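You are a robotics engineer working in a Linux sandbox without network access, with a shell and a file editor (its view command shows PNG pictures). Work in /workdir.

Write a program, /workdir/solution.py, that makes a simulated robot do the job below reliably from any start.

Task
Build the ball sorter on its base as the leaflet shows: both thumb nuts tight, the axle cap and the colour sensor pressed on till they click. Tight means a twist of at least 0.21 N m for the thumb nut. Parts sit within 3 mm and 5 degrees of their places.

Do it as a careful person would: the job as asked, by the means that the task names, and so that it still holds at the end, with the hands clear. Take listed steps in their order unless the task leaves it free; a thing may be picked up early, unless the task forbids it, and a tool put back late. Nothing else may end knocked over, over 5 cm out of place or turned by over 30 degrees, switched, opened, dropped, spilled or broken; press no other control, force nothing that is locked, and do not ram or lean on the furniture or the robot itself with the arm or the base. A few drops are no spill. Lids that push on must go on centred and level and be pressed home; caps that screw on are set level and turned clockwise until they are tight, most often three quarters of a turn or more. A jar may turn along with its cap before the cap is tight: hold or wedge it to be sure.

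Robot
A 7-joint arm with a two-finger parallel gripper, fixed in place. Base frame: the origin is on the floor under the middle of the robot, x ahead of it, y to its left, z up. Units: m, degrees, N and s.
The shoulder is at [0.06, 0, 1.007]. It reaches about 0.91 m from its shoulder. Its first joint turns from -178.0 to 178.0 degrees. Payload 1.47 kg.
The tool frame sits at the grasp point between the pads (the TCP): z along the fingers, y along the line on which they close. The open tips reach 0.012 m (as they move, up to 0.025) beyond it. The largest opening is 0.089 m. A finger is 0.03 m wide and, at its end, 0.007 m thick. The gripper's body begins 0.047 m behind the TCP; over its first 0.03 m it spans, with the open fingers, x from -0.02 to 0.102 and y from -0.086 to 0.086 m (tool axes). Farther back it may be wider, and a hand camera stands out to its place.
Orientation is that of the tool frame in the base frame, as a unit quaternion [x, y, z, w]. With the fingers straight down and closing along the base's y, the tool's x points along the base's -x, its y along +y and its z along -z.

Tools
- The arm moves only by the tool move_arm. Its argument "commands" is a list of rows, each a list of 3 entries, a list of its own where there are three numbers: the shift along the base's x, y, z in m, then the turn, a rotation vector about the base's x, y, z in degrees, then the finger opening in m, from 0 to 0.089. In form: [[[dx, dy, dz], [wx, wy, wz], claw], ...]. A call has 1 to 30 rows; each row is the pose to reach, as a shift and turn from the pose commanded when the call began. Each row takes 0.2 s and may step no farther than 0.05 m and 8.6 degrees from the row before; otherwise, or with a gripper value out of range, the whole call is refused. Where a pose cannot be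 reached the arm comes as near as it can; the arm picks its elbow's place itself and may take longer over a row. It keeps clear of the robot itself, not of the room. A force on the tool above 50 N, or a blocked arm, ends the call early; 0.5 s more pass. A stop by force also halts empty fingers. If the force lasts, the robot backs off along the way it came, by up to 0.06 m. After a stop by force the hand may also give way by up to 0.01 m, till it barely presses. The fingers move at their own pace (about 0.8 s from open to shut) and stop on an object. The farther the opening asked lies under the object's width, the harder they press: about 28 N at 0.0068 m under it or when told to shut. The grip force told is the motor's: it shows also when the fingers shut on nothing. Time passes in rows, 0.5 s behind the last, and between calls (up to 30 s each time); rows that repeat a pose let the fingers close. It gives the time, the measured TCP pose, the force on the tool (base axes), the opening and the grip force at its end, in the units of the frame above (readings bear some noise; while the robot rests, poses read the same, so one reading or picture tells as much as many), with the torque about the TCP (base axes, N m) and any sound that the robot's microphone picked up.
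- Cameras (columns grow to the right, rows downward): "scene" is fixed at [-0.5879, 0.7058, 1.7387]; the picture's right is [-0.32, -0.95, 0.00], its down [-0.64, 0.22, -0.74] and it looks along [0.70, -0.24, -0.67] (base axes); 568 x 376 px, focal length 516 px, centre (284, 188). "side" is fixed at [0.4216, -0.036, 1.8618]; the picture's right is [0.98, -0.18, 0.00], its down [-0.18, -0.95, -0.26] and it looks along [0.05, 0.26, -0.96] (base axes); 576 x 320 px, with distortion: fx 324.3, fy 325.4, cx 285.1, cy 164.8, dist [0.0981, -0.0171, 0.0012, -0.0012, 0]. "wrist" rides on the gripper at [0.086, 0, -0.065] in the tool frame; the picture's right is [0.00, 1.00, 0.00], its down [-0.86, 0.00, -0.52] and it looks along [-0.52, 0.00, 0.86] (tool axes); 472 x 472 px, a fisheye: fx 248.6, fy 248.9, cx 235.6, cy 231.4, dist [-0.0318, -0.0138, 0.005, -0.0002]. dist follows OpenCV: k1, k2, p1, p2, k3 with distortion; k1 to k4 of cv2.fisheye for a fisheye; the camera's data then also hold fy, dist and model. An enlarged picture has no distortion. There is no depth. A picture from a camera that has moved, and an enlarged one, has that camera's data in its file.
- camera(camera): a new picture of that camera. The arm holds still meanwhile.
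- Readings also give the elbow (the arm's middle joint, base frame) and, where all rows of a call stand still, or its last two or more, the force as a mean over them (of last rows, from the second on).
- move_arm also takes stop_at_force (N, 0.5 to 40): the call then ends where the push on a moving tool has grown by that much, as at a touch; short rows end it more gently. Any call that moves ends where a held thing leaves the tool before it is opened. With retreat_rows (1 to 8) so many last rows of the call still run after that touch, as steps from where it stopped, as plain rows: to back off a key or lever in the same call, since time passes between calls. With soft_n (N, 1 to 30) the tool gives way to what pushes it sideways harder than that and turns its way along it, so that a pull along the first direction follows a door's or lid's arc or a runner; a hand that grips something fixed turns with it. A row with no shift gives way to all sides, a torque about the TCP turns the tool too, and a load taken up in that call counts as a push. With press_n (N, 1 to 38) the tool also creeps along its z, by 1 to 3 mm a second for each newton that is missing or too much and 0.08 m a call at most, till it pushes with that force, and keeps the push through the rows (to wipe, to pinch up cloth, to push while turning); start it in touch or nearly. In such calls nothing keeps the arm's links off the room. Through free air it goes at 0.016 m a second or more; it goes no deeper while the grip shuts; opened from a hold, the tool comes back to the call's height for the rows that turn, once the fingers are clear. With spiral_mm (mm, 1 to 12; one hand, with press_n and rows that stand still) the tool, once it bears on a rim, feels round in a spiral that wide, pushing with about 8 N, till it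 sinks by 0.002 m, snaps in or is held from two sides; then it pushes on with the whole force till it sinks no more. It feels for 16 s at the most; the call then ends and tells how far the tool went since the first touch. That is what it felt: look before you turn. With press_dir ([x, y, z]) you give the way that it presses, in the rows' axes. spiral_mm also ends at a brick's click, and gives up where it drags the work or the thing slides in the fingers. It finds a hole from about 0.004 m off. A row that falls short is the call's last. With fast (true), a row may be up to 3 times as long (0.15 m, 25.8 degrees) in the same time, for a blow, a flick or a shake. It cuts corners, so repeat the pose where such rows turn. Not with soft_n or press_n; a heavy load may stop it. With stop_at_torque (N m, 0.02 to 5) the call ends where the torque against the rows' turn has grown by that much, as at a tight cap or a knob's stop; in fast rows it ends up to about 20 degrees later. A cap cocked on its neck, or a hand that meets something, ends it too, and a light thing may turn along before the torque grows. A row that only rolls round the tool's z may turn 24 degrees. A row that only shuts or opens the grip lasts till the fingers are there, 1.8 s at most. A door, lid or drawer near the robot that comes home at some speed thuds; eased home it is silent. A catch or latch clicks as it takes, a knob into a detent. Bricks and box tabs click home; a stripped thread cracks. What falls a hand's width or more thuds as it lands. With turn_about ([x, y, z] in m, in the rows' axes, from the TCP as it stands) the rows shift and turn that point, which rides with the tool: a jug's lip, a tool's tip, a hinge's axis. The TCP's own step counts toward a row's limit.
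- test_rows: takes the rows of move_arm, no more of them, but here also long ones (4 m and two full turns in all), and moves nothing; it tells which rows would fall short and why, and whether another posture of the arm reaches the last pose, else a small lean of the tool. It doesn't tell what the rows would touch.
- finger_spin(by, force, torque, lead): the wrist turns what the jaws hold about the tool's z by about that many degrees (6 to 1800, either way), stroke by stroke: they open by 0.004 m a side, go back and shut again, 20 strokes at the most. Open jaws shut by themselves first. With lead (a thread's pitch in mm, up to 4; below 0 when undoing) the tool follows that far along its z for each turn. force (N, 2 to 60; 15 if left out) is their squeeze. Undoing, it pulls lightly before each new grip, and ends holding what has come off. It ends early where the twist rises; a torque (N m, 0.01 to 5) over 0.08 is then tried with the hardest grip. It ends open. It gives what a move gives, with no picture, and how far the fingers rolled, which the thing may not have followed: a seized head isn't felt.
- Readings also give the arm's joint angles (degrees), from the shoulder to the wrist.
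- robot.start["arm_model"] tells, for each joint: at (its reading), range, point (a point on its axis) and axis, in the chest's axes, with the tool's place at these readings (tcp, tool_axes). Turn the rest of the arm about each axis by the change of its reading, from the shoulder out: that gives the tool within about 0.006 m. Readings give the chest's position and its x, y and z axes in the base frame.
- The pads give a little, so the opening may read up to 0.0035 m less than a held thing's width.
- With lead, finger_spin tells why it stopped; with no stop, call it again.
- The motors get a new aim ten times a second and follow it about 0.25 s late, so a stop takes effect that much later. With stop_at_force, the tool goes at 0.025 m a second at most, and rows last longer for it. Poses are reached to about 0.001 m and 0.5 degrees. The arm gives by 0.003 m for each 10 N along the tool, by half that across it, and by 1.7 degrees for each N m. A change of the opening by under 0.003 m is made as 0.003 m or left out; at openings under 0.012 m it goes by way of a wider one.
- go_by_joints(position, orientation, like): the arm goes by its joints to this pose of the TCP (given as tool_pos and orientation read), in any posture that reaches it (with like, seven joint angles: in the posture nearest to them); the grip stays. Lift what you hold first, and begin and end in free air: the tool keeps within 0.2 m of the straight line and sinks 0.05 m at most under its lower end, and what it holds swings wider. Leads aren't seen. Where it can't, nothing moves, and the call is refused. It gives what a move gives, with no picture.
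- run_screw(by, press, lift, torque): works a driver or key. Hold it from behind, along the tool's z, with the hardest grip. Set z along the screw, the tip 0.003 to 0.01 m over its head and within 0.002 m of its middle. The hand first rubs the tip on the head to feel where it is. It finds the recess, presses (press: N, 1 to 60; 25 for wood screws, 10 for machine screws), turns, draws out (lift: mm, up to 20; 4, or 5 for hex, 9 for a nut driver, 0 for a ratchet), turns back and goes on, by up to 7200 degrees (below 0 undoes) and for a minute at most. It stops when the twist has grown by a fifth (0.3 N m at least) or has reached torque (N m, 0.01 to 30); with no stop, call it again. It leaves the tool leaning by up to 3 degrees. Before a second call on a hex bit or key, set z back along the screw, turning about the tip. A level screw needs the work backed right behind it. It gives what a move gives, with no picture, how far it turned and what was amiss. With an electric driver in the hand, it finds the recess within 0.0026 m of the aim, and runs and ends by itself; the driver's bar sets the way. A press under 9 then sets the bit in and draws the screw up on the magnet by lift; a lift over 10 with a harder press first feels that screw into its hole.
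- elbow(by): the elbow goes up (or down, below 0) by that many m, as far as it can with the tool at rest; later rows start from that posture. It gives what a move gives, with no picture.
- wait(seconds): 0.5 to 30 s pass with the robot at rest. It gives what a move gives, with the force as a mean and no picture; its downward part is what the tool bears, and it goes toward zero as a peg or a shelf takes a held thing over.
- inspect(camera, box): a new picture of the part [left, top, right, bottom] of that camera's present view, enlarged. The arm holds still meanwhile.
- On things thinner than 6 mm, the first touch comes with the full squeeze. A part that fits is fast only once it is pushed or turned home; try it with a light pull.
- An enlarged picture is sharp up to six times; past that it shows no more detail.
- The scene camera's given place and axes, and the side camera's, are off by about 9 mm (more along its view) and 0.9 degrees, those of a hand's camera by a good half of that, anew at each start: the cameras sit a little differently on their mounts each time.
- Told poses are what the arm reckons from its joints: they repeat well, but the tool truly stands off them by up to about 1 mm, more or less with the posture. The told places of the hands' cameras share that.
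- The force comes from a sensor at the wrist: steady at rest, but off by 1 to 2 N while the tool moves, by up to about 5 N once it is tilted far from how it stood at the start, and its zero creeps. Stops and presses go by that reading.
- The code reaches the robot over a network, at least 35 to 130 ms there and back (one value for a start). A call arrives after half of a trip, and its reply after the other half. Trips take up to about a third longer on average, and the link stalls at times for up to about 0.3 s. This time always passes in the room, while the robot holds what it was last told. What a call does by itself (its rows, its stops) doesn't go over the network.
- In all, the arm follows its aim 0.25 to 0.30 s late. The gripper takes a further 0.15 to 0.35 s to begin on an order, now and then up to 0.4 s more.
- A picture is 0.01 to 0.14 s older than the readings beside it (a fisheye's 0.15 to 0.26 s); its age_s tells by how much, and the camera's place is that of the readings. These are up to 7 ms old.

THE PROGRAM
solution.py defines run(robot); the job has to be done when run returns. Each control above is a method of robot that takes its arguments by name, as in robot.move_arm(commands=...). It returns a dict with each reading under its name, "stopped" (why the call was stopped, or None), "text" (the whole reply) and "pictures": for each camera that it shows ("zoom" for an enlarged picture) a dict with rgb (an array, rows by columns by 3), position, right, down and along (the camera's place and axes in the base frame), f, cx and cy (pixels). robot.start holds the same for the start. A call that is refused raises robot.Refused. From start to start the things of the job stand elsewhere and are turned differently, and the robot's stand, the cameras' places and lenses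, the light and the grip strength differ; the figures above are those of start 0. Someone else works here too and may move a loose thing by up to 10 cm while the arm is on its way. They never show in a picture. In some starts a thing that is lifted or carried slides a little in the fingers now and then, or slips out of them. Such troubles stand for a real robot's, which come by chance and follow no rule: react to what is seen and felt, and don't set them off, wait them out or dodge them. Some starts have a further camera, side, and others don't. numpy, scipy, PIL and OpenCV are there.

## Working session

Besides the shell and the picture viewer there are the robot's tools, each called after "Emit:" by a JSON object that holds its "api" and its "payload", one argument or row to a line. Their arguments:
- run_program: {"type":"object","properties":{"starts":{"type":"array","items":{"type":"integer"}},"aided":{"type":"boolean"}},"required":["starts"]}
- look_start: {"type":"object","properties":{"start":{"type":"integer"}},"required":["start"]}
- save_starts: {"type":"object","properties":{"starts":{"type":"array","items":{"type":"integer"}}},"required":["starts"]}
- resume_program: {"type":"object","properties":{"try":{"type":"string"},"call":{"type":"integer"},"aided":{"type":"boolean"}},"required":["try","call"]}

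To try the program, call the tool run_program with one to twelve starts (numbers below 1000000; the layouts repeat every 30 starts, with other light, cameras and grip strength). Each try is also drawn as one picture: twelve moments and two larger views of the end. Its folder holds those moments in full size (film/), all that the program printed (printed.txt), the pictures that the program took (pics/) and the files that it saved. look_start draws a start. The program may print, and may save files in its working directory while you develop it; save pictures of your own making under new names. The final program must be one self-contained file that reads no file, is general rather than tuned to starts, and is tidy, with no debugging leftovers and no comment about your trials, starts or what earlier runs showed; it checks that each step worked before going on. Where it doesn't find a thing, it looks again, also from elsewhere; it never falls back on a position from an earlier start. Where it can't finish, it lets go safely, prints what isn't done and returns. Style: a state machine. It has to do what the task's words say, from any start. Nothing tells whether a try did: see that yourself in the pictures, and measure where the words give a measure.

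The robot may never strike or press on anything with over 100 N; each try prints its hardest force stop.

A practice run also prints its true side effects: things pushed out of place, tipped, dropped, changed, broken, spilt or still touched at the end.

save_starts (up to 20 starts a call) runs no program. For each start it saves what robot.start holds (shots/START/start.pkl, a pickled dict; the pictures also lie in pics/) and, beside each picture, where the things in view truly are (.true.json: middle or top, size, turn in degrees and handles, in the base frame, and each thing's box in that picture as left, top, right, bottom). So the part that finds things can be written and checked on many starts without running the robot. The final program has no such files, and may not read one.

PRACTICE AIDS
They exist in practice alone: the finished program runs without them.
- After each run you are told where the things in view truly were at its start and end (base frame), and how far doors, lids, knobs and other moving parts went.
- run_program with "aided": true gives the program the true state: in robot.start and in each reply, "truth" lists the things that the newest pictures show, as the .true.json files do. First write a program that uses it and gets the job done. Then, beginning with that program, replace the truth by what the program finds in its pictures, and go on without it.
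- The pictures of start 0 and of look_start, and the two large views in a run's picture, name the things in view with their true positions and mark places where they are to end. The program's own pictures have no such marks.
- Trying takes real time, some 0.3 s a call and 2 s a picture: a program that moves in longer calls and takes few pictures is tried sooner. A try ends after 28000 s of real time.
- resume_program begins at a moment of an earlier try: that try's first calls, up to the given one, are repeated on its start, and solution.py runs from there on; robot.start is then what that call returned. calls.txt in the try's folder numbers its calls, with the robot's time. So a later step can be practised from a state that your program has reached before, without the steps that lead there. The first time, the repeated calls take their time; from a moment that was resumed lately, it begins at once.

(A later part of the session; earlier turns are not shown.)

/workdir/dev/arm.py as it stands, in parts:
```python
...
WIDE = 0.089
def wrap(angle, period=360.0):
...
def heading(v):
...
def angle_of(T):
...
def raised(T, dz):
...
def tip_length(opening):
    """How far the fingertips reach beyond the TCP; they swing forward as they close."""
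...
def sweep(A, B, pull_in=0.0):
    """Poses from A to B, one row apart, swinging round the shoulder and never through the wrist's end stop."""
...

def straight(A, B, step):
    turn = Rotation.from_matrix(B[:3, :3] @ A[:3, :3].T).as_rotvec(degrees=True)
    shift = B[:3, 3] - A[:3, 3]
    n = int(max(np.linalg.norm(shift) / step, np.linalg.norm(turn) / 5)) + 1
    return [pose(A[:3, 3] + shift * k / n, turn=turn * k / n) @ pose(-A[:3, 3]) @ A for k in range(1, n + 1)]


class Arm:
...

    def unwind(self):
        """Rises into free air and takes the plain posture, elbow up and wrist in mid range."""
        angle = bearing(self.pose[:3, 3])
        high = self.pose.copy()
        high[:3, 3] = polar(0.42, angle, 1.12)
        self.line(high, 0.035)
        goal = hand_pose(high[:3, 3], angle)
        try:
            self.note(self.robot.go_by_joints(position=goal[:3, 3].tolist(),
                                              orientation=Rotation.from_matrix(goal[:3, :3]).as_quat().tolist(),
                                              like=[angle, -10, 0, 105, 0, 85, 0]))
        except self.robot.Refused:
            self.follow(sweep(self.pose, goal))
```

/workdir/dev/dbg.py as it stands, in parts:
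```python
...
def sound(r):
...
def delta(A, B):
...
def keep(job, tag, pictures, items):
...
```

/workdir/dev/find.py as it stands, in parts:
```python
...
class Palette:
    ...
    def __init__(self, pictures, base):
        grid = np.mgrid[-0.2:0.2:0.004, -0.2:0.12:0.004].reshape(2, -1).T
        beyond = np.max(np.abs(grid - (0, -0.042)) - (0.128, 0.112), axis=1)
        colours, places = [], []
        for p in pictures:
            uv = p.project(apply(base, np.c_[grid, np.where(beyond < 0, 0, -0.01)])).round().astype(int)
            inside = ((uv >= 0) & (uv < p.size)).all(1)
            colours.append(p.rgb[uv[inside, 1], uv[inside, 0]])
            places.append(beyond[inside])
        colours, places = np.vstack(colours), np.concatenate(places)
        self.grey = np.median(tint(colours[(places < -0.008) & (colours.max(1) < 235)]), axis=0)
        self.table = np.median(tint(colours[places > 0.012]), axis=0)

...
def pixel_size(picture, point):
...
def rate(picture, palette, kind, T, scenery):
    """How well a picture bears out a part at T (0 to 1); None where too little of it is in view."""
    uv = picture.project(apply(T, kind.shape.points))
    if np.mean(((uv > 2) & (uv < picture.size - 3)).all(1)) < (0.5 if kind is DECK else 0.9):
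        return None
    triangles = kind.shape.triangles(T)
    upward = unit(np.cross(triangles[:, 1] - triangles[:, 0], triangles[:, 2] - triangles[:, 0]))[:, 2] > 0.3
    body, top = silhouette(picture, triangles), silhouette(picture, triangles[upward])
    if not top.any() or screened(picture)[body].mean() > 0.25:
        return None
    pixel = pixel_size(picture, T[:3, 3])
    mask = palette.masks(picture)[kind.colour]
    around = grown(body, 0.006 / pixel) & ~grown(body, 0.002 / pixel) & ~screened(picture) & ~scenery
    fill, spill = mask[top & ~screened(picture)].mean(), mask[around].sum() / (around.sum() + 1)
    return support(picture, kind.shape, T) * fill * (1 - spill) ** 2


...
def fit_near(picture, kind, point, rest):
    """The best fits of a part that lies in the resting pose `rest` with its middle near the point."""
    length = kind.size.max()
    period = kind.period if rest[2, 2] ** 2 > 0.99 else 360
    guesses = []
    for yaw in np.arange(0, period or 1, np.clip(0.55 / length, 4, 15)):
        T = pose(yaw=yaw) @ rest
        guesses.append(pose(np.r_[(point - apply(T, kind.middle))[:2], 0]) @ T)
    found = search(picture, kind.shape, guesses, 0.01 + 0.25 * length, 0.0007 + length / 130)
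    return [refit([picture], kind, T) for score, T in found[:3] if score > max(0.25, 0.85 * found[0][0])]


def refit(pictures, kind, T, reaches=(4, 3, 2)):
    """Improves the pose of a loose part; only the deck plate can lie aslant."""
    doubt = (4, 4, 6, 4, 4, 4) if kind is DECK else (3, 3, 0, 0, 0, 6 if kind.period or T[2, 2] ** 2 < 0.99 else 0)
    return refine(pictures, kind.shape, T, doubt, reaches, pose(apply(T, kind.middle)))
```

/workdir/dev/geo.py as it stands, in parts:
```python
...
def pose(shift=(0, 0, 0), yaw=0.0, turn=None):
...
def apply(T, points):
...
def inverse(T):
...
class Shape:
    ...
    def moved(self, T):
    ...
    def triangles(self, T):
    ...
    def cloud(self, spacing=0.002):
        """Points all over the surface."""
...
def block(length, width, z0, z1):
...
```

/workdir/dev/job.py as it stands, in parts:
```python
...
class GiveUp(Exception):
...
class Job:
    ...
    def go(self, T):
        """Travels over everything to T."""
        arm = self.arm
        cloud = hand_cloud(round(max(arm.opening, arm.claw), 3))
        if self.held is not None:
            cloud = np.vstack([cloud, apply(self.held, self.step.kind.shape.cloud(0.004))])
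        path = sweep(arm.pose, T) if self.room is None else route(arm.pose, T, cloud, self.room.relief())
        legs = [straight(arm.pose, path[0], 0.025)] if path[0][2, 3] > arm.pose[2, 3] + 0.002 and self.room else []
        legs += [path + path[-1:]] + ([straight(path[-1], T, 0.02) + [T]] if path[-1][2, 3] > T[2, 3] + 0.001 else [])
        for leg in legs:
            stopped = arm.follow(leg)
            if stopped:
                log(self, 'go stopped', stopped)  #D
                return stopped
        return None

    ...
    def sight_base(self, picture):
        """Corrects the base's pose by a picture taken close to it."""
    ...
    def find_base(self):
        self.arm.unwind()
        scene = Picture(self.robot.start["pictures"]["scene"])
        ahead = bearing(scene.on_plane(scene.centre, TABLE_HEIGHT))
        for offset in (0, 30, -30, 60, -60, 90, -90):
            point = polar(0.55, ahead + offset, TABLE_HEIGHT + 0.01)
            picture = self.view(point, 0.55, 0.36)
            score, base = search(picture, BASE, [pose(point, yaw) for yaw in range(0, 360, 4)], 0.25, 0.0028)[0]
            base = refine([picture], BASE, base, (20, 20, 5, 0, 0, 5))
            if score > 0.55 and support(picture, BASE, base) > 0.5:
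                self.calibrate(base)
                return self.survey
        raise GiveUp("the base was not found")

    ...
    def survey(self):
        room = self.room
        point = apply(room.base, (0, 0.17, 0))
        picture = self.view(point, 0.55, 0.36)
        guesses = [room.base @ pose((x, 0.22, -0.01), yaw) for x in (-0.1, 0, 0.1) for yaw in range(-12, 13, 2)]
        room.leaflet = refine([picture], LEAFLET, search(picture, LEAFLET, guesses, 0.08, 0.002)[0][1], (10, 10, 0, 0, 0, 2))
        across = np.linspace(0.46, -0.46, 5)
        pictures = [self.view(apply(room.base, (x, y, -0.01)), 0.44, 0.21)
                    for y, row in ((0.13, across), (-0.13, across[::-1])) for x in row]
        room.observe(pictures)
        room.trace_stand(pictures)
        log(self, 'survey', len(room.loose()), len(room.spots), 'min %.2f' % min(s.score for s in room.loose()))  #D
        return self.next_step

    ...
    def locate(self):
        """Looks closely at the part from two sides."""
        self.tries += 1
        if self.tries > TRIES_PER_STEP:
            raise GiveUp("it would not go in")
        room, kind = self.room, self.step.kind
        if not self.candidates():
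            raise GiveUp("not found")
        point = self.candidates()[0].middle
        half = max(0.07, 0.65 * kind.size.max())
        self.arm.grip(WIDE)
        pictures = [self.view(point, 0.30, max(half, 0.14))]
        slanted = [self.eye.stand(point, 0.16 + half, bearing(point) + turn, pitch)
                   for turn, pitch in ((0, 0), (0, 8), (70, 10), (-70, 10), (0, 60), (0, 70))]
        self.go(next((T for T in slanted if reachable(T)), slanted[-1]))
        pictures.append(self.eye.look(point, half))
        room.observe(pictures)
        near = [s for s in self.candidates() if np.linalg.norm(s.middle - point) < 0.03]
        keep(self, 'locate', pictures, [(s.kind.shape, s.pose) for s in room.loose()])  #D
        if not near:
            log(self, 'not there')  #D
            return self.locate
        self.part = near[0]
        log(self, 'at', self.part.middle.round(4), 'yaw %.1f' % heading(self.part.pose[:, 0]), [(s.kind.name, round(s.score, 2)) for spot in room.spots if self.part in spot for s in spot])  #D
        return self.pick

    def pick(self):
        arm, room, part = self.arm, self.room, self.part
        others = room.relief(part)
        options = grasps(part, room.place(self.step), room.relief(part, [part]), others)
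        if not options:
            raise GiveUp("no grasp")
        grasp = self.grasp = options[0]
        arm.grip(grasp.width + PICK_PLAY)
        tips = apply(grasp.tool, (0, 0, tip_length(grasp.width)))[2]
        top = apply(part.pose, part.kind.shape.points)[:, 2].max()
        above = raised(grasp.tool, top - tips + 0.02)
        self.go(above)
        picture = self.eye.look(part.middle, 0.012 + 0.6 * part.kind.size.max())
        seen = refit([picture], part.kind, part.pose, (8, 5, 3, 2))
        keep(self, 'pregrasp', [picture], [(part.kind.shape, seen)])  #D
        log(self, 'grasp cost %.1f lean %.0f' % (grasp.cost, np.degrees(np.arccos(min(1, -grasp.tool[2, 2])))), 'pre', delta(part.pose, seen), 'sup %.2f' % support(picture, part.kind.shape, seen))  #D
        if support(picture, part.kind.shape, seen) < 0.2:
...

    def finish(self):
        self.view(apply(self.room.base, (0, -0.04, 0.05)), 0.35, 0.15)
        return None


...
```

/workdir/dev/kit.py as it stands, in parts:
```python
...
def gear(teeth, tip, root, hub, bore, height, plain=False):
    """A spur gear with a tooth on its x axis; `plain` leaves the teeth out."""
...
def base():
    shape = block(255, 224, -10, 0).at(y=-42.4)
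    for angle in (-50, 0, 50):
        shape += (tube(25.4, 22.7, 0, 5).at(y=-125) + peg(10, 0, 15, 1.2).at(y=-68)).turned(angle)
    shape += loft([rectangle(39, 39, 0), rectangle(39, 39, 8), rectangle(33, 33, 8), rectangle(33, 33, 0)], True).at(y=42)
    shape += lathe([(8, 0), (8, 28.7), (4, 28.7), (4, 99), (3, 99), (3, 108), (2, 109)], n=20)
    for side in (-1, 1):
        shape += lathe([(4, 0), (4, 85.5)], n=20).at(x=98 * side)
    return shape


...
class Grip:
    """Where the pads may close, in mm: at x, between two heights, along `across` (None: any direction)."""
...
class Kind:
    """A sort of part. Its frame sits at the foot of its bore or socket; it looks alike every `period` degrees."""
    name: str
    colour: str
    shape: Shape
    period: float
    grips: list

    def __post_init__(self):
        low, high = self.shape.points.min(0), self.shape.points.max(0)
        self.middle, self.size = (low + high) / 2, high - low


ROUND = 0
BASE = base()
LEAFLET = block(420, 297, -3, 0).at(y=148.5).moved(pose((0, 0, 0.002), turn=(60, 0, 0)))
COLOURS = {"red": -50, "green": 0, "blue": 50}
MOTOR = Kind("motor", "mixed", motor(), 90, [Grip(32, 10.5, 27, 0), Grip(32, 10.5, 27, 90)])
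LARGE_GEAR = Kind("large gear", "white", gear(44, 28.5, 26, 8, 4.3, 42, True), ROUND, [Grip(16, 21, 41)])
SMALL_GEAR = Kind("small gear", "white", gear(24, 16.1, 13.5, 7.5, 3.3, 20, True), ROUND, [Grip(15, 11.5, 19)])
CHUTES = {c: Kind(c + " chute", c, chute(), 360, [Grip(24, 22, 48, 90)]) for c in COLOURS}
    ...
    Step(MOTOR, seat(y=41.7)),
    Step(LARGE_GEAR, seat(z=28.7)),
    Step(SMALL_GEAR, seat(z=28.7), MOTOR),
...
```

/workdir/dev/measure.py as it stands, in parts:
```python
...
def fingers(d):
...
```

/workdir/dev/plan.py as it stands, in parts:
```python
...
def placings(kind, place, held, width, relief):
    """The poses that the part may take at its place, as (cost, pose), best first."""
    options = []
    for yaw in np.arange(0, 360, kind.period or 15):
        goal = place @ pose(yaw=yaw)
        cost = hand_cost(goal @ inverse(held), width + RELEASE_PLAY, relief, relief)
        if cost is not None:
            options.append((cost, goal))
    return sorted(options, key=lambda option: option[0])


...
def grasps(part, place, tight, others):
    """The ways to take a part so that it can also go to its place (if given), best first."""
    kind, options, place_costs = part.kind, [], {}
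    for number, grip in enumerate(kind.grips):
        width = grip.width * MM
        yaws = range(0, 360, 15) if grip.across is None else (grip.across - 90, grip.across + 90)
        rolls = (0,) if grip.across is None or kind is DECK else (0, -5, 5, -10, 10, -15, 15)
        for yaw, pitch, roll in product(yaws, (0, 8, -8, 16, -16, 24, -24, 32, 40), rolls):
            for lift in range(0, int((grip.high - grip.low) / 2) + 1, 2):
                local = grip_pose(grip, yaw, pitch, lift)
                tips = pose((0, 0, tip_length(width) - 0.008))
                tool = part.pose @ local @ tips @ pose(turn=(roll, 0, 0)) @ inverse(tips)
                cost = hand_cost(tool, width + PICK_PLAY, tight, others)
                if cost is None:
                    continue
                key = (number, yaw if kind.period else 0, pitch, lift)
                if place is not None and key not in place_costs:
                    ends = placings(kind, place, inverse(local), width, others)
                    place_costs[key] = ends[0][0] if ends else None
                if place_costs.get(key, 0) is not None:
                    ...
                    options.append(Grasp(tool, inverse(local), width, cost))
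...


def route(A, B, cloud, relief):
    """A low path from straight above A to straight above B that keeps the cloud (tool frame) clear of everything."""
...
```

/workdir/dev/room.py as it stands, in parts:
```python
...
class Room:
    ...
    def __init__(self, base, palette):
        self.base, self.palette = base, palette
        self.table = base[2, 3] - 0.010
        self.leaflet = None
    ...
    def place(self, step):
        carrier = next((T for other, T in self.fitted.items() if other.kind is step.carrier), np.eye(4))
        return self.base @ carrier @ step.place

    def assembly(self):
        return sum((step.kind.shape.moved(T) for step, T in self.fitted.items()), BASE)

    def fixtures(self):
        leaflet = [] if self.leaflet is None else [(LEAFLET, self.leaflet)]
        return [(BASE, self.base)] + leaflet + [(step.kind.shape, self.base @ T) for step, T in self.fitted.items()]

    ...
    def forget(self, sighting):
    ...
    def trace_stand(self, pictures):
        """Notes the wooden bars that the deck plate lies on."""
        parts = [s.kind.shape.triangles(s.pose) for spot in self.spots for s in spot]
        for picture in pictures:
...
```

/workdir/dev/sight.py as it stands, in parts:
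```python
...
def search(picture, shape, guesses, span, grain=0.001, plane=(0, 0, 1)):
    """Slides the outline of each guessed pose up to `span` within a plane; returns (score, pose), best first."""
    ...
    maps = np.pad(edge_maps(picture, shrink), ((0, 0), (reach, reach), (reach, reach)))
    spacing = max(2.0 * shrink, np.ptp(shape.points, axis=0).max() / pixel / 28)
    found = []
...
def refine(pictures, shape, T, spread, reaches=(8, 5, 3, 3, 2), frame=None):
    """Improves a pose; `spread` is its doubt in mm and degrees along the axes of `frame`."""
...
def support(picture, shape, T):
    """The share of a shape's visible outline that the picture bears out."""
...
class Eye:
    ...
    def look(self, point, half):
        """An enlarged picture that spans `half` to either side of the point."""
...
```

```bash
cd /workdir; python3 - <<'E'
import re
def sub(f,*pairs):
    s=open(f'/workdir/dev/{f}.py').read()
    for a,b in zip(pairs[::2],pairs[1::2]):
        assert a in s,(f,a); s=s.replace(a,b)
    open(f'/workdir/dev/{f}.py','w').write(s)
def between(f,a,b,new):
    s=open(f'/workdir/dev/{f}.py').read(); i=s.index(a); j=s.index(b,i+1) if b else len(s)
    open(f'/workdir/dev/{f}.py','w').write(s[:i]+new+s[j:])
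open('/workdir/dev/ed.py','w').write('''def sub(f,*pairs):
    s=open(f'/workdir/dev/{f}.py').read()
    for a,b in zip(pairs[::2],pairs[1::2]):
        assert a in s,(f,a); s=s.replace(a,b)
    open(f'/workdir/dev/{f}.py','w').write(s)
def between(f,a,b,new):
    s=open(f'/workdir/dev/{f}.py').read(); i=s.index(a); j=s.index(b,i+1) if b else len(s)
    open(f'/workdir/dev/{f}.py','w').write(s[:i]+new+s[j:])
''')
between('arm','def straight(','    def unwind','''def blend(A, B, share):
    turn = Rotation.from_matrix(B[:3, :3] @ A[:3, :3].T).as_rotvec(degrees=True)
    return pose(A[:3, 3] + share * (B - A)[:3, 3], turn=share * turn) @ pose(-A[:3, 3]) @ A


def straight(A, B, step, turn=5.0):
    n = int(max(np.linalg.norm((B - A)[:3, 3]) / step, angle_of(inverse(A) @ B) / turn)) + 1
    return [blend(A, B, k / n) for k in range(1, n + 1)]


class Arm:
    """Moves by absolute poses. `aim` is the pose last commanded, drawn a little toward the pose read."""

    def __init__(self, robot):
        self.robot = robot
        self.note(robot.start)
        self.claw = min(self.opening, WIDE)

    def note(self, reply):
        self.reply = reply
        self.pose = self.aim = pose(reply["tool_pos"])
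        self.pose[:3, :3] = Rotation.from_quat(reply["orientation"]).as_matrix()
        self.opening = reply["gripper_width"]
        return reply["stopped"]

    def follow(self, poses, **options):
        """Runs through the poses; returns why it stopped early, or None."""
        poses = [T for A, B in zip([self.aim] + poses, poses) for T in straight(A, B, 0.045, 8.0)]
        while poses:
            chunk, poses = poses[:30], poses[30:]
            if poses:
                chunk, poses = chunk[:-1] + chunk[-2:-1], chunk[-1:] + poses
            rows = [[(T - self.aim)[:3, 3].tolist(),
                     Rotation.from_matrix(T[:3, :3] @ self.aim[:3, :3].T).as_rotvec(degrees=True).tolist(), self.claw]
                    for T in chunk]
            stopped = self.note(self.robot.move_arm(commands=rows, **options))
            if stopped:
                return stopped
            if np.linalg.norm((chunk[-1] - self.pose)[:3, 3]) < 0.003 and "press_n" not in options:
                self.aim = blend(chunk[-1], self.pose, 0.25)
        return None

    def line(self, T, step=0.02, **options):
        return self.follow(straight(self.aim, T, step) + [T], **options)

    def grip(self, opening):
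        self.claw = float(np.clip(opening, 0, WIDE))
        return self.follow([self.aim] * 2)

''')
sub('kit','block(255, 224, -10, 0)','block(255, 224, -10, 0)',
 'LARGE_GEAR = Kind("large gear", "white", gear(44, 28.5, 26, 8, 4.3, 42, True), ROUND, [Grip(16, 21, 41)])',
 'LARGE_GEAR = Kind("large gear", "white", gear(44, 28.5, 26, 8, 4.3, 42), 360 / 44, [Grip(16, 21, 41)],\n                  gear(44, 28.5, 26, 8, 4.3, 42, plain=True))',
 'SMALL_GEAR = Kind("small gear", "white", gear(24, 16.1, 13.5, 7.5, 3.3, 20, True), ROUND, [Grip(15, 11.5, 19)])',
 'SMALL_GEAR = Kind("small gear", "white", gear(24, 16.1, 13.5, 7.5, 3.3, 20), 360 / 24, [Grip(15, 11.5, 19)],\n                  gear(24, 16.1, 13.5, 7.5, 3.3, 20, plain=True))',
 '    grips: list\n','    grips: list\n    rough: Shape = None\n','    def __post_init__(self):\n','    def __post_init__(self):\n        self.toothed, self.round = self.rough is not None, self.period < 90\n        self.rough = self.rough or self.shape\n',
 'seat(z=28.7)','seat(z=29)','ROUND = 0\n','ROUND = 0\nBASE_HEIGHT = 0.012\n')
sub('room','base[2, 3] - 0.010','base[2, 3] - BASE_HEIGHT','s.kind.shape.triangles(s.pose)','s.kind.rough.triangles(s.pose)',
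 '[(step.kind.shape, self.base @ T) for','[(step.kind.rough, self.base @ T) for',
 'step.kind.shape.moved(T) for step, T in self.fitted.items()), BASE)','step.kind.rough.moved(T) for step, T in self.fitted.items()), BASE)',
 '''        return self.base @ carrier @ step.place
''','''        place = carrier @ step.place
        if step.kind is SMALL_GEAR:
            large = next(T for other, T in self.fitted.items() if other.kind is LARGE_GEAR)
            tooth = wrap(heading(large[:, 0]) - 90, LARGE_GEAR.period) / LARGE_GEAR.period
            place = pose(place[:3, 3], (0.5 - tooth) * SMALL_GEAR.period - 90)
        return self.base @ place
''')
sub('find','np.where(beyond < 0, 0, -0.01)','np.where(beyond < 0, 0, -BASE_HEIGHT)','triangles = kind.shape.triangles(T)','triangles = kind.rough.triangles(T)',
 'return support(picture, kind.shape, T) * fill','return support(picture, detail(picture, kind, T), T) * fill',
 'period = kind.period if rest[2, 2] ** 2 > 0.99 else 360','period = 360 if rest[2, 2] ** 2 < 0.99 else 0 if kind.round else kind.period',
 'search(picture, kind.shape, guesses, 0.01','search(picture, kind.rough, guesses, 0.01')
between('find','def refit(',None,'''def detail(picture, kind, T):
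    """The part's shape as finely as the picture can show it."""
    return kind.shape if pixel_size(picture, T[:3, 3]) < 0.0005 else kind.rough


def polish(pictures, kind, T, doubt, frame, reaches=(4, 3, 2)):
    """Refines a part's pose; a gear is first turned to match its teeth."""
    sharpest = min(pictures, key=lambda picture: pixel_size(picture, T[:3, 3]))
    shape = detail(sharpest, kind, T)
    if shape is not kind.rough:
        turned = [T @ pose(yaw=kind.period * k / 5) for k in range(-2, 3)]
        T = search(sharpest, shape, turned, 0.0015, 0.0003, frame[:3, 2])[0][1]
    return refine(pictures, shape, T, doubt, reaches, frame)


def refit(pictures, kind, T):
    """Improves the pose of a loose part; only the deck plate can lie aslant."""
    doubt = (4, 4, 6, 4, 4, 4) if kind is DECK else (3, 3, 0, 0, 0, 6 if kind.period or T[2, 2] ** 2 < 0.99 else 0)
    return polish(pictures, kind, T, doubt, pose(apply(T, kind.middle)))


def nudge(picture, kind, T, span=0.004):
    """Finds a part that should lie within `span` of T."""
    return refit([picture], kind, search(picture, kind.rough, [T], span, 0.0005)[0][1])
''')
sub('sight','''    spacing = max(2.0 * shrink, np.ptp(shape.points, axis=0).max() / pixel / 28)''','''    spacing = 2.0 * shrink if span < 0.005 else max(2.0 * shrink, np.ptp(shape.points, axis=0).max() / pixel / 28)''')
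sub('plan','np.arange(0, 360, kind.period or 15)','np.arange(0, 360, kind.period * round(15 / kind.period) if kind.toothed else kind.period or 15)','yaw if kind.period else 0','0 if kind.round else yaw')
sub('job','room.base @ pose((x, 0.22, -0.01), yaw)','room.base @ pose((x, 0.22, -BASE_HEIGHT), yaw)','(x, y, -0.01)','(x, y, -BASE_HEIGHT)','TABLE_HEIGHT + 0.01','TABLE_HEIGHT + BASE_HEIGHT',
 'self.step.kind.shape.cloud(0.004)','self.step.kind.rough.cloud(0.004)','sweep(arm.pose, T) if','sweep(arm.aim, T) if','route(arm.pose,','route(arm.aim,','straight(arm.pose, path[0]','straight(arm.aim, path[0]',
 '        self.arm.grip(WIDE)\n        pictures = [self.view','        self.arm.claw = WIDE\n        pictures = [self.view')
between('job','        arm.grip(grasp.width + PICK_PLAY)\n        tips','    def finish','''        arm.claw = grasp.width + PICK_PLAY
        tips = apply(grasp.tool, (0, 0, tip_length(grasp.width)))[2]
        top = apply(part.pose, part.kind.shape.points)[:, 2].max()
        above = raised(grasp.tool, top - tips + 0.02)
        self.go(above)
        picture = self.eye.look(part.middle, max(0.07, 0.6 * part.kind.size.max()))
        seen = nudge(picture, part.kind, part.pose)
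        keep(self, 'pregrasp', [picture], [(part.kind.shape, seen)])  #D
        log(self, 'grasp cost %.1f lean %.0f' % (grasp.cost, np.degrees(np.arccos(min(1, -grasp.tool[2, 2])))), 'pre', delta(part.pose, seen), 'sup %.2f' % support(picture, part.kind.shape, seen))  #D
        if support(picture, part.kind.shape, seen) < 0.2:
            return self.locate
        tool = (pose((seen - part.pose)[:3, 3]) if part.kind.round else seen @ inverse(part.pose)) @ grasp.tool
        if arm.follow(straight(raised(tool, top - tips + 0.015), tool, 0.004) + [tool], stop_at_force=6):
            log(self, 'blocked', arm.reply['stopped'], delta(tool, arm.pose))  #D
            arm.line(above)
            return self.locate
        arm.grip(0)
        log(self, 'width %.4f' % arm.opening, delta(tool, arm.pose))  #D
        if abs(arm.opening - grasp.width) > 0.003:
            arm.grip(grasp.width + PICK_PLAY)
            arm.line(above)
            return self.locate
        self.held = pose((inverse(arm.pose) @ tool)[:3, 3] * (1, 0, 1)) @ grasp.held @ pose(yaw=heading((inverse(part.pose) @ seen)[:, 0]) * part.kind.toothed)
        room.forget(part)
        return self.carry

    def carry(self):
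        arm, room, kind = self.arm, self.room, self.step.kind
        relief = room.relief()
        options = placings(kind, room.place(self.step), self.held, self.grasp.width, relief)
        if not options:
            raise GiveUp("no placing")
        self.goal = inverse(room.base) @ options[0][1]
        self.entry = max(-relief.gap(apply(options[0][1], kind.shape.cloud()), 2), 0)
        arm.line(raised(arm.aim, 0.02), 0.01)
        self.go(raised(options[0][1] @ inverse(self.held), self.entry + 0.012))
        return self.insert

    def sight_held(self, picture):
        """Measures how the part sits in the fingers."""
        kind = self.step.kind
        pads = picture.tool @ pose((0, 0, tip_length(self.arm.opening) - 0.008))
        T = search(picture, kind.rough, [picture.tool @ self.held], 0.003, 0.0005, pads[:3, 2])[0][1]
        T = polish([picture], kind, T, (1, 0.5, 0.15, 0.2, 1, 0.5), pads)
        keep(self, 'held', [picture], [(kind.shape, T)])  #D
        log(self, 'held', delta(pads, T @ inverse(picture.tool @ self.held) @ pads), 'sup %.2f' % support(picture, kind.shape, T))  #D
        self.held = inverse(picture.tool) @ T

    def insert(self):
        arm, room, kind = self.arm, self.room, self.step.kind
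        picture = self.eye.look(apply(arm.pose @ self.held, kind.middle), max(0.075, 0.6 * kind.size.max()))
        self.sight_held(picture)
        picture.blockers = picture.blockers + [kind.rough.triangles(picture.tool @ self.held)]
        self.sight_base(picture)
        keep(self, 'hover', [picture], [(room.assembly(), room.base)])  #D
        seat = room.base @ self.goal @ inverse(self.held)
        arm.line(raised(seat, self.entry + 0.006))
        depths = np.r_[np.arange(self.entry + 0.004, max(self.entry - 0.006, 0.005), -0.0015),
                       np.arange(self.entry - 0.006, 0.005, -0.004), np.arange(0.005, -0.006, -0.0012)]
        stopped = arm.follow([raised(seat, d) for d in depths], stop_at_force=12)
        log(self, 'insert entry %.1f' % (self.entry * 1000), 'left %.1f' % ((arm.pose[2, 3] - seat[2, 3]) * 1000), delta(seat, arm.pose), 'F', arm.reply['wrist_force'], (stopped or '')[:60], sound(arm.reply))  #D
        if self.step.finish == "click":
            arm.follow([arm.aim] * 10, press_n=30, press_dir=[0, 0, -1])
            log(self, 'press left %.1f' % ((arm.pose[2, 3] - seat[2, 3]) * 1000), arm.reply['text'])  #D
        elif self.step.finish == "screw":
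            for _ in range(3):  #D
                arm.note(self.robot.finger_spin(by=1800, force=15, torque=NUT_TORQUE, lead=1.25))
                log(self, 'spin left %.1f' % ((arm.pose[2, 3] - seat[2, 3]) * 1000), arm.reply['text'])  #D
                if arm.reply['stopped']: break  #D
        elif arm.pose[2, 3] - seat[2, 3] > 0.003:
            arm.follow([arm.aim] * 10, press_n=12, spiral_mm=3, press_dir=[0, 0, -1])
            log(self, 'spiral left %.1f' % ((arm.pose[2, 3] - seat[2, 3]) * 1000), delta(seat, arm.pose), arm.reply['text'][:300])  #D
        arm.grip(self.grasp.width + RELEASE_PLAY)
        self.held = None
        arm.line(raised(arm.aim, kind.size[2] + 0.03))
        return self.verify

    def verify(self):
        room, kind = self.room, self.step.kind
        picture = self.eye.look(apply(room.base @ self.goal, kind.middle), max(0.09, 0.6 * kind.size.max()))
        hand = picture.blockers
        picture.blockers = hand + [kind.rough.triangles(room.base @ self.goal)]
        self.sight_base(picture)
        picture.blockers = hand + [room.assembly().triangles(room.base)]
        T = search(picture, kind.rough, [room.base @ self.goal], 0.003, 0.0005)[0][1]
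        T = polish([picture], kind, T, (1, 1, 0, 0, 0, 2 if kind.period else 0), pose(T[:3, 3]))
        keep(self, 'verify', [picture], [(kind.shape, T)])  #D
        log(self, 'verify', delta(room.base @ self.goal, T), 'sup %.2f' % support(picture, kind.shape, T))  #D
        room.fitted[self.step] = inverse(room.base) @ T
        return self.next_step

''')
sub('job','round(s.score, 2)','round(float(s.score), 2)')
E
python3 dev/build.py; python3 -c "import solution"
```

```text
(no output)
```

Emit:
{"api": "run_program", "payload": {
  "starts": [13,18]
}}

```text
start 13: the program ran to its end; ended at 490 s after 273 calls; force stops 0; side effects: none; picture: runs/017_start13/film.png
truly, at the start (base frame, m): motor middle [0.347, 0.101, 0.763], turned 90.0 degrees; small gear middle [0.414, 0.359, 0.75], turned -18.0 degrees; large gear middle [0.325, 0.173, 0.761], turned 150.0 degrees; chute middle [0.379, 0.46, 0.769], turned 99.0 degrees; catch cup middle [0.415, -0.512, 0.754], turned 97.0 degrees; chute middle [0.463, 0.254, 0.769], turned 96.0 degrees; catch cup middle [0.473, -0.258, 0.754], turned 7.0 degrees; chute middle [0.546, 0.265, 0.769], turned 71.0 degrees; catch cup middle [0.386, -0.387, 0.754], turned -111.0 degrees; pillar middle [0.414, 0.151, 0.771], turned 84.0 degrees; pillar middle [0.333, 0.362, 0.771], turned -25.0 degrees; deck plate middle [0.597, -0.411, 0.765], turned 3.0 degrees; pocket disc middle [0.586, 0.15, 0.754], turned -85.0 degrees; feed tube middle [0.397, -0.271, 0.763], turned -157.0 degrees; hopper middle [0.675, -0.021, 0.761], turned -111.0 degrees; sensor bracket middle [0.629, -0.209, 0.76], turned -173.0 degrees
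truly, at the end (base frame, m): motor middle [0.406, 0.122, 0.756], turned -6.0 degrees; small gear middle [0.557, -0.069, 0.762], turned -74.0 degrees; large gear middle [0.515, -0.07, 0.802], turned 112.0 degrees; chute middle [0.471, -0.018, 0.781], turned 130.0 degrees; catch cup middle [0.415, -0.512, 0.754], turned 97.0 degrees; chute middle [0.448, -0.07, 0.781], turned 180.0 degrees; catch cup middle [0.473, -0.258, 0.754], turned 7.0 degrees; chute middle [0.471, -0.122, 0.781], turned -130.0 degrees; catch cup middle [0.386, -0.387, 0.754], turned -111.0 degrees; pillar middle [0.413, 0.158, 0.771], turned 66.0 degrees; pillar middle [0.333, 0.362, 0.771], turned -25.0 degrees; deck plate middle [0.597, -0.411, 0.765], turned 3.0 degrees; pocket disc middle [0.586, 0.15, 0.754], turned -85.0 degrees; feed tube middle [0.397, -0.271, 0.763], turned -157.0 degrees; hopper middle [0.675, -0.021, 0.761], turned -111.0 degrees; sensor bracket middle [0.629, -0.209, 0.76], turned -173.0 degrees
Not done: red cup it would not go in

start 18: the program ran to its end; ended at 1208 s after 488 calls; force stops 0; side effects: none; picture: runs/017_start18/film.png
truly, at the start (base frame, m): motor middle [0.311, 0.121, 0.763], turned 126.0 degrees; small gear middle [0.299, -0.099, 0.75], turned -91.0 degrees; large gear middle [0.392, 0.126, 0.761], turned -85.0 degrees; chute middle [0.675, 0.058, 0.769], turned -155.0 degrees; catch cup middle [0.381, -0.41, 0.754], turned -47.0 degrees; chute middle [0.394, 0.293, 0.769], turned -138.0 degrees; catch cup middle [0.48, -0.605, 0.754], turned 7.0 degrees; chute middle [0.578, 0.056, 0.769], turned 124.0 degrees; catch cup middle [0.299, -0.182, 0.754], turned -92.0 degrees; pillar middle [0.314, 0.308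, 0.771], turned -48.0 degrees; pillar middle [0.427, 0.065, 0.771], turned 59.0 degrees; deck plate middle [0.554, -0.421, 0.765], turned -96.0 degrees; pocket disc middle [0.505, 0.179, 0.754], turned 162.0 degrees; feed tube middle [0.373, -0.318, 0.763], turned 134.0 degrees; hopper middle [0.51, 0.319, 0.761], turned 85.0 degrees; sensor bracket middle [0.661, -0.037, 0.76], turned 152.0 degrees
truly, at the end (base frame, m): motor middle [0.558, -0.12, 0.775], turned 90.0 degrees; small gear middle [0.558, -0.12, 0.791], turned -72.0 degrees; large gear middle [0.515, -0.12, 0.802], turned -109.0 degrees; chute middle [0.472, -0.069, 0.781], turned 130.0 degrees; catch cup middle [0.435, -0.024, 0.766], turned -27.0 degrees; chute middle [0.448, -0.12, 0.781], turned 180.0 degrees; catch cup middle [0.39, -0.12, 0.766], turned 67.0 degrees; chute middle [0.472, -0.171, 0.781], turned -130.0 degrees; catch cup middle [0.435, -0.215, 0.766], turned -175.0 degrees; pillar middle [0.515, -0.218, 0.783], turned -123.0 degrees; pillar middle [0.515, -0.022, 0.783], turned 45.0 degrees; deck plate middle [0.526, -0.119, 0.825], turned -90.0 degrees; pocket disc middle [0.515, -0.12, 0.837], turned 170.0 degrees; feed tube middle [0.563, -0.086, 0.845], turned -145.0 degrees; hopper middle [0.547, -0.097, 0.876], turned 45.0 degrees; sensor bracket middle [0.576, -0.161, 0.842], turned 145.0 degrees
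```

```bash
cd /workdir; grep -v ': at \|: base\|: width' runs/017_start13/log.txt | cut -c1-520 | sed 's/stopped in row//; s/the force on the tool changed by as much as.*\[\]/F/'
```

```text
   47 : touch 0.7526 seen 0.7514 [-0.1, 0.0, 0.0]  9: the force on the tool changed by as much as was asked; the commanded pose now lies on the row's line, as far along as the tool got
   52 : cal [ 0.5144 -0.0705  0.752 ] [-1.   0.2  2.8] [0.72, 0.75, 0.68, 0.7, 0.75]
   93 : survey 20 21 min 0.49
  127 motor: grasp cost 0.3 lean 0 pre (-0.4 -0.0 0.0 | 0.0 0.0 -0.1) sup 0.58
  138 motor: go stopped  7: the held thing left the tool; the commanded pose is now the measured one
  138 motor: held (-3.7 2.4 0.0 | 0.0 -0.1 -0.0) sup 0.25
  144 motor: insert entry 7.5 left -3.2 (0.2 -0.6 3.2 | -0.2 0.1 -0.0) F [-2.4, -0.7, 4.9]  []
  148 motor: verify (1.6 -4.4 0.0 | 0.0 0.0 -0.3) sup 0.27
  165 large gear: grasp cost 0.3 lean 0 pre (0.7 -0.2 0.0 | 0.0 0.0 -0.0) sup 0.67
  177 large gear: held (-0.5 0.3 -0.0 | 0.0 0.0 -0.0) sup 0.50
  187 large gear: insert entry 80.0 left -0.1 (0.0 -0.2 0.1 | 0.1 -0.2 0.1) F [-0.5, -0.1, 0.4]  6: the force on the tool changed by as much a []
  191 large gear: verify (0.1 0.5 0.0 | 0.0 0.0 -0.1) sup 0.64
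  207 small gear: grasp cost 0.3 lean 0 pre (0.4 0.2 0.0 | 0.0 0.0 -0.1) sup 0.64
  218 small gear: held (-0.5 0.3 -0.0 | 0.0 0.1 -0.0) sup 0.60
  225 small gear: insert entry 17.0 left -5.5 (-0.1 0.1 5.5 | -0.1 -0.1 -0.1) F [0.0, -0.2, -0.1]  []
  228 small gear: verify (3.9 3.1 0.0 | 0.0 0.0 -0.7) sup 0.29
  246 red chute: grasp cost 2.9 lean 0 pre (-0.2 -0.5 0.0 | 0.0 0.0 -0.1) sup 0.74
  259 red chute: held (-1.8 0.4 -0.1 | 0.0 -0.9 0.1) sup 0.68
  265 red chute: insert entry 15.0 left -0.5 (-2.9 0.5 0.5 | -0.1 -0.6 0.0) F [3.0, -3.6, -0.4]  18: the force on the tool changed by as much  []
  269 red chute: verify (-0.2 0.4 0.0 | 0.0 0.0 0.1) sup 0.77
  288 green chute: grasp cost 1.9 lean 8 pre (0.5 -0.2 0.0 | 0.0 0.0 0.0) sup 0.69
  301 green chute: held (-2.0 0.1 -0.0 | -0.0 -0.6 -0.3) sup 0.46
  306 green chute: insert entry 15.0 left 12.3 (-1.8 0.4 -12.2 | 0.3 -0.6 -0.1) F [-0.4, 0.1, 0.4]  10: the force on the tool changed by as much  []
  308 green chute: spiral left -0.3 (-0.9 -0.6 0.4 | -0.0 -0.3 0.1) time: 308.5
tool_pos: [0.4487, -0.0699, 0.8008]
orientation: [0.998, -0.005, -0.067, 0.0]
wrist_force: [-0.4, 0.0, 1.5]
mean force: [-2.14, 0.46, 6.99]
ft_torque: [0.01, 0.03, -0.01]
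gripper_width: 0.024
gripper_force: 27.8
joint angles: [-127.7, -16.6, 118.3, 136.4, 19.0, 45.0, -23.2]
elbow: [0.162
  312 green chute: verify (-0.6 -0.3 0.0 | 0.0 0.0 -0.2) sup 0.71
  328 blue chute: grasp cost 2.7 lean 0 pre (-0.3 -0.8 0.0 | 0.0 0.0 -0.0) sup 0.74
  345 blue chute: held (-1.0 0.3 -0.1 | 0.0 -0.8 0.2) sup 0.65
  349 blue chute: insert entry 15.0 left 14.3 (0.4 -0.4 -14.3 | -0.1 -0.0 -0.2) F [0.0, 0.6, 1.4]  9: the force on the tool changed by as much a []
  354 blue chute: spiral left -0.7 (-2.2 -0.8 0.6 | 0.1 -1.3 -0.2) time: 353.8
tool_pos: [0.4727, -0.122, 0.807]
orientation: [-0.424, 0.906, 0.001, 0.004]
wrist_force: [0.8, 0.6, 0.3]
mean force: [-0.31, 0.79, 6.84]
ft_torque: [-0.03, 0.02, -0.01]
gripper_width: 0.024
gripper_force: 27.5
joint angles: [-119.9, -37.4, 101.9, 133.2, 51.0, 50.6, 76.9]
elbow: [0.1979,
  357 blue chute: verify (-0.2 -0.1 0.0 | 0.0 0.0 0.4) sup 0.68
  371 red cup: grasp cost 0.4 lean 0 pre (-0.3 -0.0 0.0 | 0.0 0.0 0.0) sup 0.77
  387 red cup: grasp cost 0.4 lean 0 pre (-0.0 0.2 0.0 | 0.0 0.0 0.0) sup 0.76
  403 red cup: grasp cost 0.4 lean 0 pre (0.0 -0.2 0.0 | 0.0 0.0 0.0) sup 0.78
  419 red cup: grasp cost 0.4 lean 0 pre (-1.0 -0.0 0.0 | 0.0 0.0 0.0) sup 0.74
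  435 red cup: grasp cost 0.4 lean 0 pre (0.1 -0.0 0.0 | 0.0 0.0 0.0) sup 0.76
  452 red cup: grasp cost 0.4 lean 0 pre (-0.1 -0.1 0.0 | 0.0 0.0 0.0) sup 0.75
  468 red cup: grasp cost 0.4 lean 0 pre (0.1 -0.0 0.0 | 0.0 0.0 0.0) sup 0.74
  484 red cup: grasp cost 0.4 lean 0 pre (-0.3 0.2 0.0 | 0.0 0.0 0.0) sup 0.74
```

```bash
cd /workdir; grep 'red cup: width' runs/017_start13/log.txt | head -3; grep -v ': at \|: base\|^tool_pos\|^orientation\|^joint\|^elbow\|^chest\|^gripper\|^mean\|^ft_\|^wrist' runs/017_start18/log.txt | cut -c1-420 | sed 's/stopped in row//; s/the force on the tool changed by as much.*\[\]/F/' | awk '/grasp cost|width|verify|held|insert/{sub(/^ *[0-9]+ /,""); if($0~/grasp cost/) printf "\n%s", $0; else {sub(/^[^:]*: /,""); printf " %s", $0}; next}{printf "\n   %s", $0}' | sed 's/ 0\.0 0\.0 / /g; s/-0\.0/0/g' | cut -c1-400
```

```text
  374 red cup: width 0.0000 (-4.4 -0.4 -163.3 | 0.4 16.4 -4.5)
  390 red cup: width 0.0000 (-4.0 -0.1 -163.9 | 0.6 16.5 -4.8)
  406 red cup: width 0.0000 (-4.1 0.3 -163.6 | 0.5 16.8 -4.6)

      46 : touch 0.7519 seen 0.7513 [0.1, -0.1, 0.4]  11: the force on the tool changed by as much as was asked; the commanded pose now lies on the row's line, as far along as the tool got
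      51 : cal [ 0.5139 -0.1207  0.7516] [-2.1 -1.5 -4.8] [0.67, 0.74, 0.67, 0.65, 0.75]
      90 : survey 20 20 min 0.43
motor: grasp cost 0.3 lean 0 pre (0.6 -0.5 0.0 | 0.1) sup 0.52 width 0.0319 (0.2 0.2 -0.1 | 0.1 0.1 -0.1) held (0 1.0 0.0 | 0 -0.2 0.0) sup 0.61 insert entry 7.5 left -0.1 (0.5 0.0 0.1 | 0.1 0.0 0) F [-1.1, -0.1, 1.1]  15: F verify (1.0 0.1 0.0 | 0.3) sup 0.59
large gear: grasp cost 0.3 lean 0 pre (-0.3 -0.5 0.0 | 0.0) sup 0.64 width 0.0156 (0 0.2 -0.5 | -0.1 -0.1 0.3) held (-0.2 1.0 0 | 0.0) sup 0.51 insert entry 80.0 left -0.5 (-0.4 -0.3 0.5 | 0.1 -0.1 0.1) F [-0.8, 0.1, 0.5]  6: F verify (0.0 0.2 0.0 | -0.6) sup 0.60
small gear: grasp cost 0.3 lean 0 pre (0.0 0 0.0 | 0) sup 0.58 width 0.0147 (-0.2 0.1 0.0 | -0.1 0.2 -0.1) held (-0.7 1.1 0.0 | 0 0 0) sup 0.50 insert entry 17.0 left -0.3 (0.6 0 0.3 | 0.1 0 0) F [-4.9, 1.3, 10.0]  [] verify (0.5 -0.1 0.0 | -0.4) sup 0.61
red chute: grasp cost 2.1 lean 0 pre (0.1 0.6 0.0 | 0.0) sup 0.82 width 0.0240 (-0.2 0.7 -0.1 | 0.0 -0.1 0.0) held (0 1.0 0.0 | 0 0.1 0.1) sup 0.75 insert entry 15.0 left 0.6 (-0.1 -0.2 -0.6 | 0 0.1 0.0) F [-0.4, 0.3, 0.3]  19: F verify (-0.8 -0.1 0.0 | -0.2) sup 0.68
green chute: grasp cost 1.3 lean 8 pre (0.1 0.1 0.0 | 0.1) sup 0.72 width 0.0240 (0.3 -0.1 0 | -0.1 0.1 -0.2) held (-0.4 1.1 0 | 0.0 -0.3 0.1) sup 0.53 insert entry 15.0 left -0.3 (0.4 -0.2 0.2 | 0.1 -0.1 0.2) F [0.0, 0.4, 0.6]  19: F verify (-0.9 -0.3 0.0 | -0.3) sup 0.73
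blue chute: grasp cost 2.4 lean 0 pre (0.1 0.1 0.0 | 0) sup 0.74 width 0.0240 (-0.2 0.5 0.3 | 0.1 -0.1 0.2) held (-1.2 1.0 0 | 0 -0.2 0.1) sup 0.77 insert entry 15.0 left 0.0 (0.4 0.8 0 | 0.1 0.1 -0.1) F [0.3, 0.0, 0.8]  18: F verify (-0.6 | 0.1) sup 0.68
red cup: grasp cost 0.3 lean 0 pre (-7.4 1.6 0.0 | 0.0) sup 0.04
     356 red cup: not there
red cup: grasp cost 0.3 lean 0 pre (0.1 -0.2 0.0 | 0.0) sup 0.76 width 0.0436 (-0.1 -0.2 0.1 | -0.1 0.1 0.0) held (-1.7 1.0 0.0 | 0.0 -0.2 0.0) sup 0.68 insert entry 41.8 left 0.7 (-1.2 -0.1 -0.7 | -0.1 0.1 0.1) F [-0.8, 0.1, 1.7]  25: F verify (0.1 | 0.0) sup 0.78
green cup: grasp cost 1.5 lean 8 pre (0.1 -0.1 0.0 | 0.0) sup 0.72 width 0.0436 (-0.1 0 -0.4 | 0.1 0.2 -0.2) held (-0.9 1.0 0.0 | 0 -0.2 0) sup 0.69 insert entry 41.8 left -0.2 (0.2 0.7 0.3 | -0.1 -0.2 0.0) F [-0.1, 0.0, 1.5]  25: F verify (-0.2 -0.6 0.0 | 0) sup 0.74
blue cup: grasp cost 0.4 lean 0 pre (-0.2 -0.4 0.0 | 0.0) sup 0.69 width 0.0429 (0.2 -0.5 0.2 | -0.1 0.0 -0.1) held (-0.7 1.0 0.0 | 0.0 0 0.0) sup 0.65 insert entry 41.8 left 2.5 (-1.2 0.6 -2.5 | 0.5 0.1 -0.2) F [1.5, 1.3, 0.8]  24: F verify (-0.4 -0.1 0.0 | 0) sup 0.77
pillar: grasp cost 0.3 lean 0 pre (0.1 -0.4 0.0 | 0.0) sup 0.55 width 0.0231 (-0.2 0.2 0.2 | -0.2 0.1 0.2) held (-0.3 1.0 0 | 0.1 -0.2 0.0) sup 0.73 insert entry 85.5 left -0.3 (0.4 0.3 0.3 | 0.2 -0.1 -0.1) F [-0.1, -0.5, 0.6]  7: F verify (0.6 0.6 0.0 | 0) sup 0.63
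pillar: grasp cost 0.3 lean 0 pre (0.1 -0.1 0.0 | 0.0) sup 0.53 width 0.0240 (0 0.1 -0.4 | 0) held (0 0.9 0 | 0 0.0 0.0) sup 0.78 insert entry 85.5 left -0.4 (0.3 -0.1 0.4 | 0 -0.1 0.1) F [0.3, -0.3, 0.3]  7: F verify (0.6 0.4 0.0 | 0.0) sup 0.73
deck plate: grasp cost 0.5 lean 0 pre (0.5 0.7 0.9 | 0.1 -0.1 0) sup 0.75 width 0.0440 (0 0.3 -0.5 | -0.1 -0.1 -0.1) held (-2.2 1.3 0.0 | 0 0.3 0.0) sup 0.63 insert entry 47.0 left 22.9 (-0.9 -0.8 -22.9 | -0.1 -0.2 -0.3) F [-0.7, 0.4, -1.3]  16: F
     592 deck plate: spiral left 0.6 (-2.7 -0.7 -0.6 | -0.1 0.3 -0.3) time: 591.5 verify (-0.5 0.7 0.0 | 0.0) sup 0.68
thumb nut: grasp cost 0.0 lean 0 pre (0.2 -0.1 0.0 | 0.0) sup 0.73 width 0.0293 (0.2 -0.1 0.1 | -0.1 -0.1 -0.1) held (-1.3 1.2 0.0 | 0 0.3 0) sup 0.73 insert entry 15.5 left 7.0 (-0.6 0.6 -7.0 | 0.2 0 -0.1) F [-0.1, -0.4, 0.7]  13: F
     692 thumb nut: spin left 3.5 time: 692.0
   fingers rolled: 1060.0
   strokes: 7
     754 thumb nut: spin left 0.9 time: 754.4
   fingers rolled: 900.0
   strokes: 6
     789 thumb nut: spin left 0.8 time: 789.1
   fingers rolled: 205.0
   strokes: 4
   stopped: the twist at the wrist rose to the torque asked for verify (0 -0.2 0.0 | 0.0) sup 0.74
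thumb nut: grasp cost 0.1 lean 0 pre (-1.3 0.8 0.0 | 0.0) sup 0.68 width 0.0297 (-0.5 -0.9 -0.4 | -0.1 0.1 0.0) held (-0.1 1.2 0.0 | 0 0.3 0.0) sup 0.71 insert entry 15.5 left 6.5 (-0.1 0 -6.5 | 0.1 0 0.1) F [-0.1, -0.2, 0.3]  15: F
     886 thumb nut: spin left 2.4 time: 886.1
   fingers rolled: 1060.0
   strokes: 7
     948 thumb nut: spin left -1.1 time: 947.9
   fingers rolled: 900.0
   strokes: 6
     983 thumb nut: spin left -2.9 time: 982.6
   fingers rolled: 231.0
   strokes: 4
   stopped: the twist at the wrist rose to the torque asked for verify (-0.1 0 0.0 | 0.0) sup 0.61
pocket disc: grasp cost 0.3 lean 0 pre (-0.7 0.4 0.0 | 0) sup 0.83 width 0.0231 (-0.1 -0.3 0.1 | 0.1 0 0.3) held (0.3 1.0 -0.2 | 0 0.0 -0.2) sup 0.86 insert entry 38.5 left 0.8 (0.4 0.1 -0.8 | -0.1 -0.1 0) F [-0.5, -0.2, 0.1]  24: F verify (0.1 -0.2 0.0 | -0.1) sup 0.81
axle cap: grasp cost 1.7 lean 8 pre (0.5 -0.2 0.0 | 0.0) sup 0.45 width 0.0196 (-0.1 0.1 0.2 | -0.3 -0.1 -0.1) held (0.5 1.1 0.0 | 0.0 0.1 0.0) sup 0.49 insert entry 10.0 left 0.6 (0.8 0.4 -0.5 | 0.1 0.4 -0.1) F [-0.3, -0.6, -1.2]  17: F
    1058 axle cap: press left -5.0 time: 1058.2 verify (-0.1 -0.5 0.0 | 0.0) sup 0.49
sensor bracket: grasp cost 1.6 lean 0 pre (-0.2 | 0.0) sup 0.80 width 0.0220 (0 -0.2 0.3 | 0.1 -0.1 -0.1) held (-0.9 1.0 0 | 0 0.2 0.0) sup 0.63 insert entry 15.0 left -0.5 (-0.7 0.1 0.5 | -0.1 0.0 0.2) F [-0.4, 0.3, 1.0]  18: F verify (-0.5 0.4 0.0 | -0.3) sup 0.75
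colour sensor: grasp cost 0.3 lean 0 pre (0 -0.1 0.0 | 0.2) sup 0.67 width 0.0220 (0.1 0.4 -0.9 | 0) held (-0.4 0.9 0.0 | 0.0 0.3 0) sup 0.74 insert entry 10.0 left 6.9 (-0.8 -0.3 -6.9 | 0.1 0 -0.2) F [-0.1, 0.4, 0.1]  14: F
    1126 colour sensor: press left 5.7 time: 1126.4 verify (0.9 -0.4 0.0 | -0.3) sup 0.80
feed tube: grasp cost 0.4 lean 0 pre (-0.1 0.1 0.0 | 0) sup 0.83 width 0.0220 (0.0 0.1 0.0 | 0.2 0.1 0.0) held (-1.1 0.9 0 | 0 -0.2 0) sup 0.73 insert entry 15.0 left -0.4 (0.1 0.7 0.4 | 0.1 -0.1 0.1) F [-4.0, 0.2, 10.0]  [] verify (-0.5 -0.3 0.0 | 0) sup 0.75
hopper: grasp cost 0.0 lean 0 pre (0.3 -0.2 0.0 | 0.0) sup 0.65 width 0.0557 (0.5 -0.2 -0.8 | -0.1 -0.1 0.1) held (-0.1 1.0 -0.1 | 0.0 -0.5 0) sup 0.64 insert entry 14.0 left 1.6 (0.5 0.3 -1.6 | 0.2 0.4 -0.2) F [0.2, -0.3, 0.7]  18: F verify (-1.2 -4.3 0.0 | 0) sup 0.46
```

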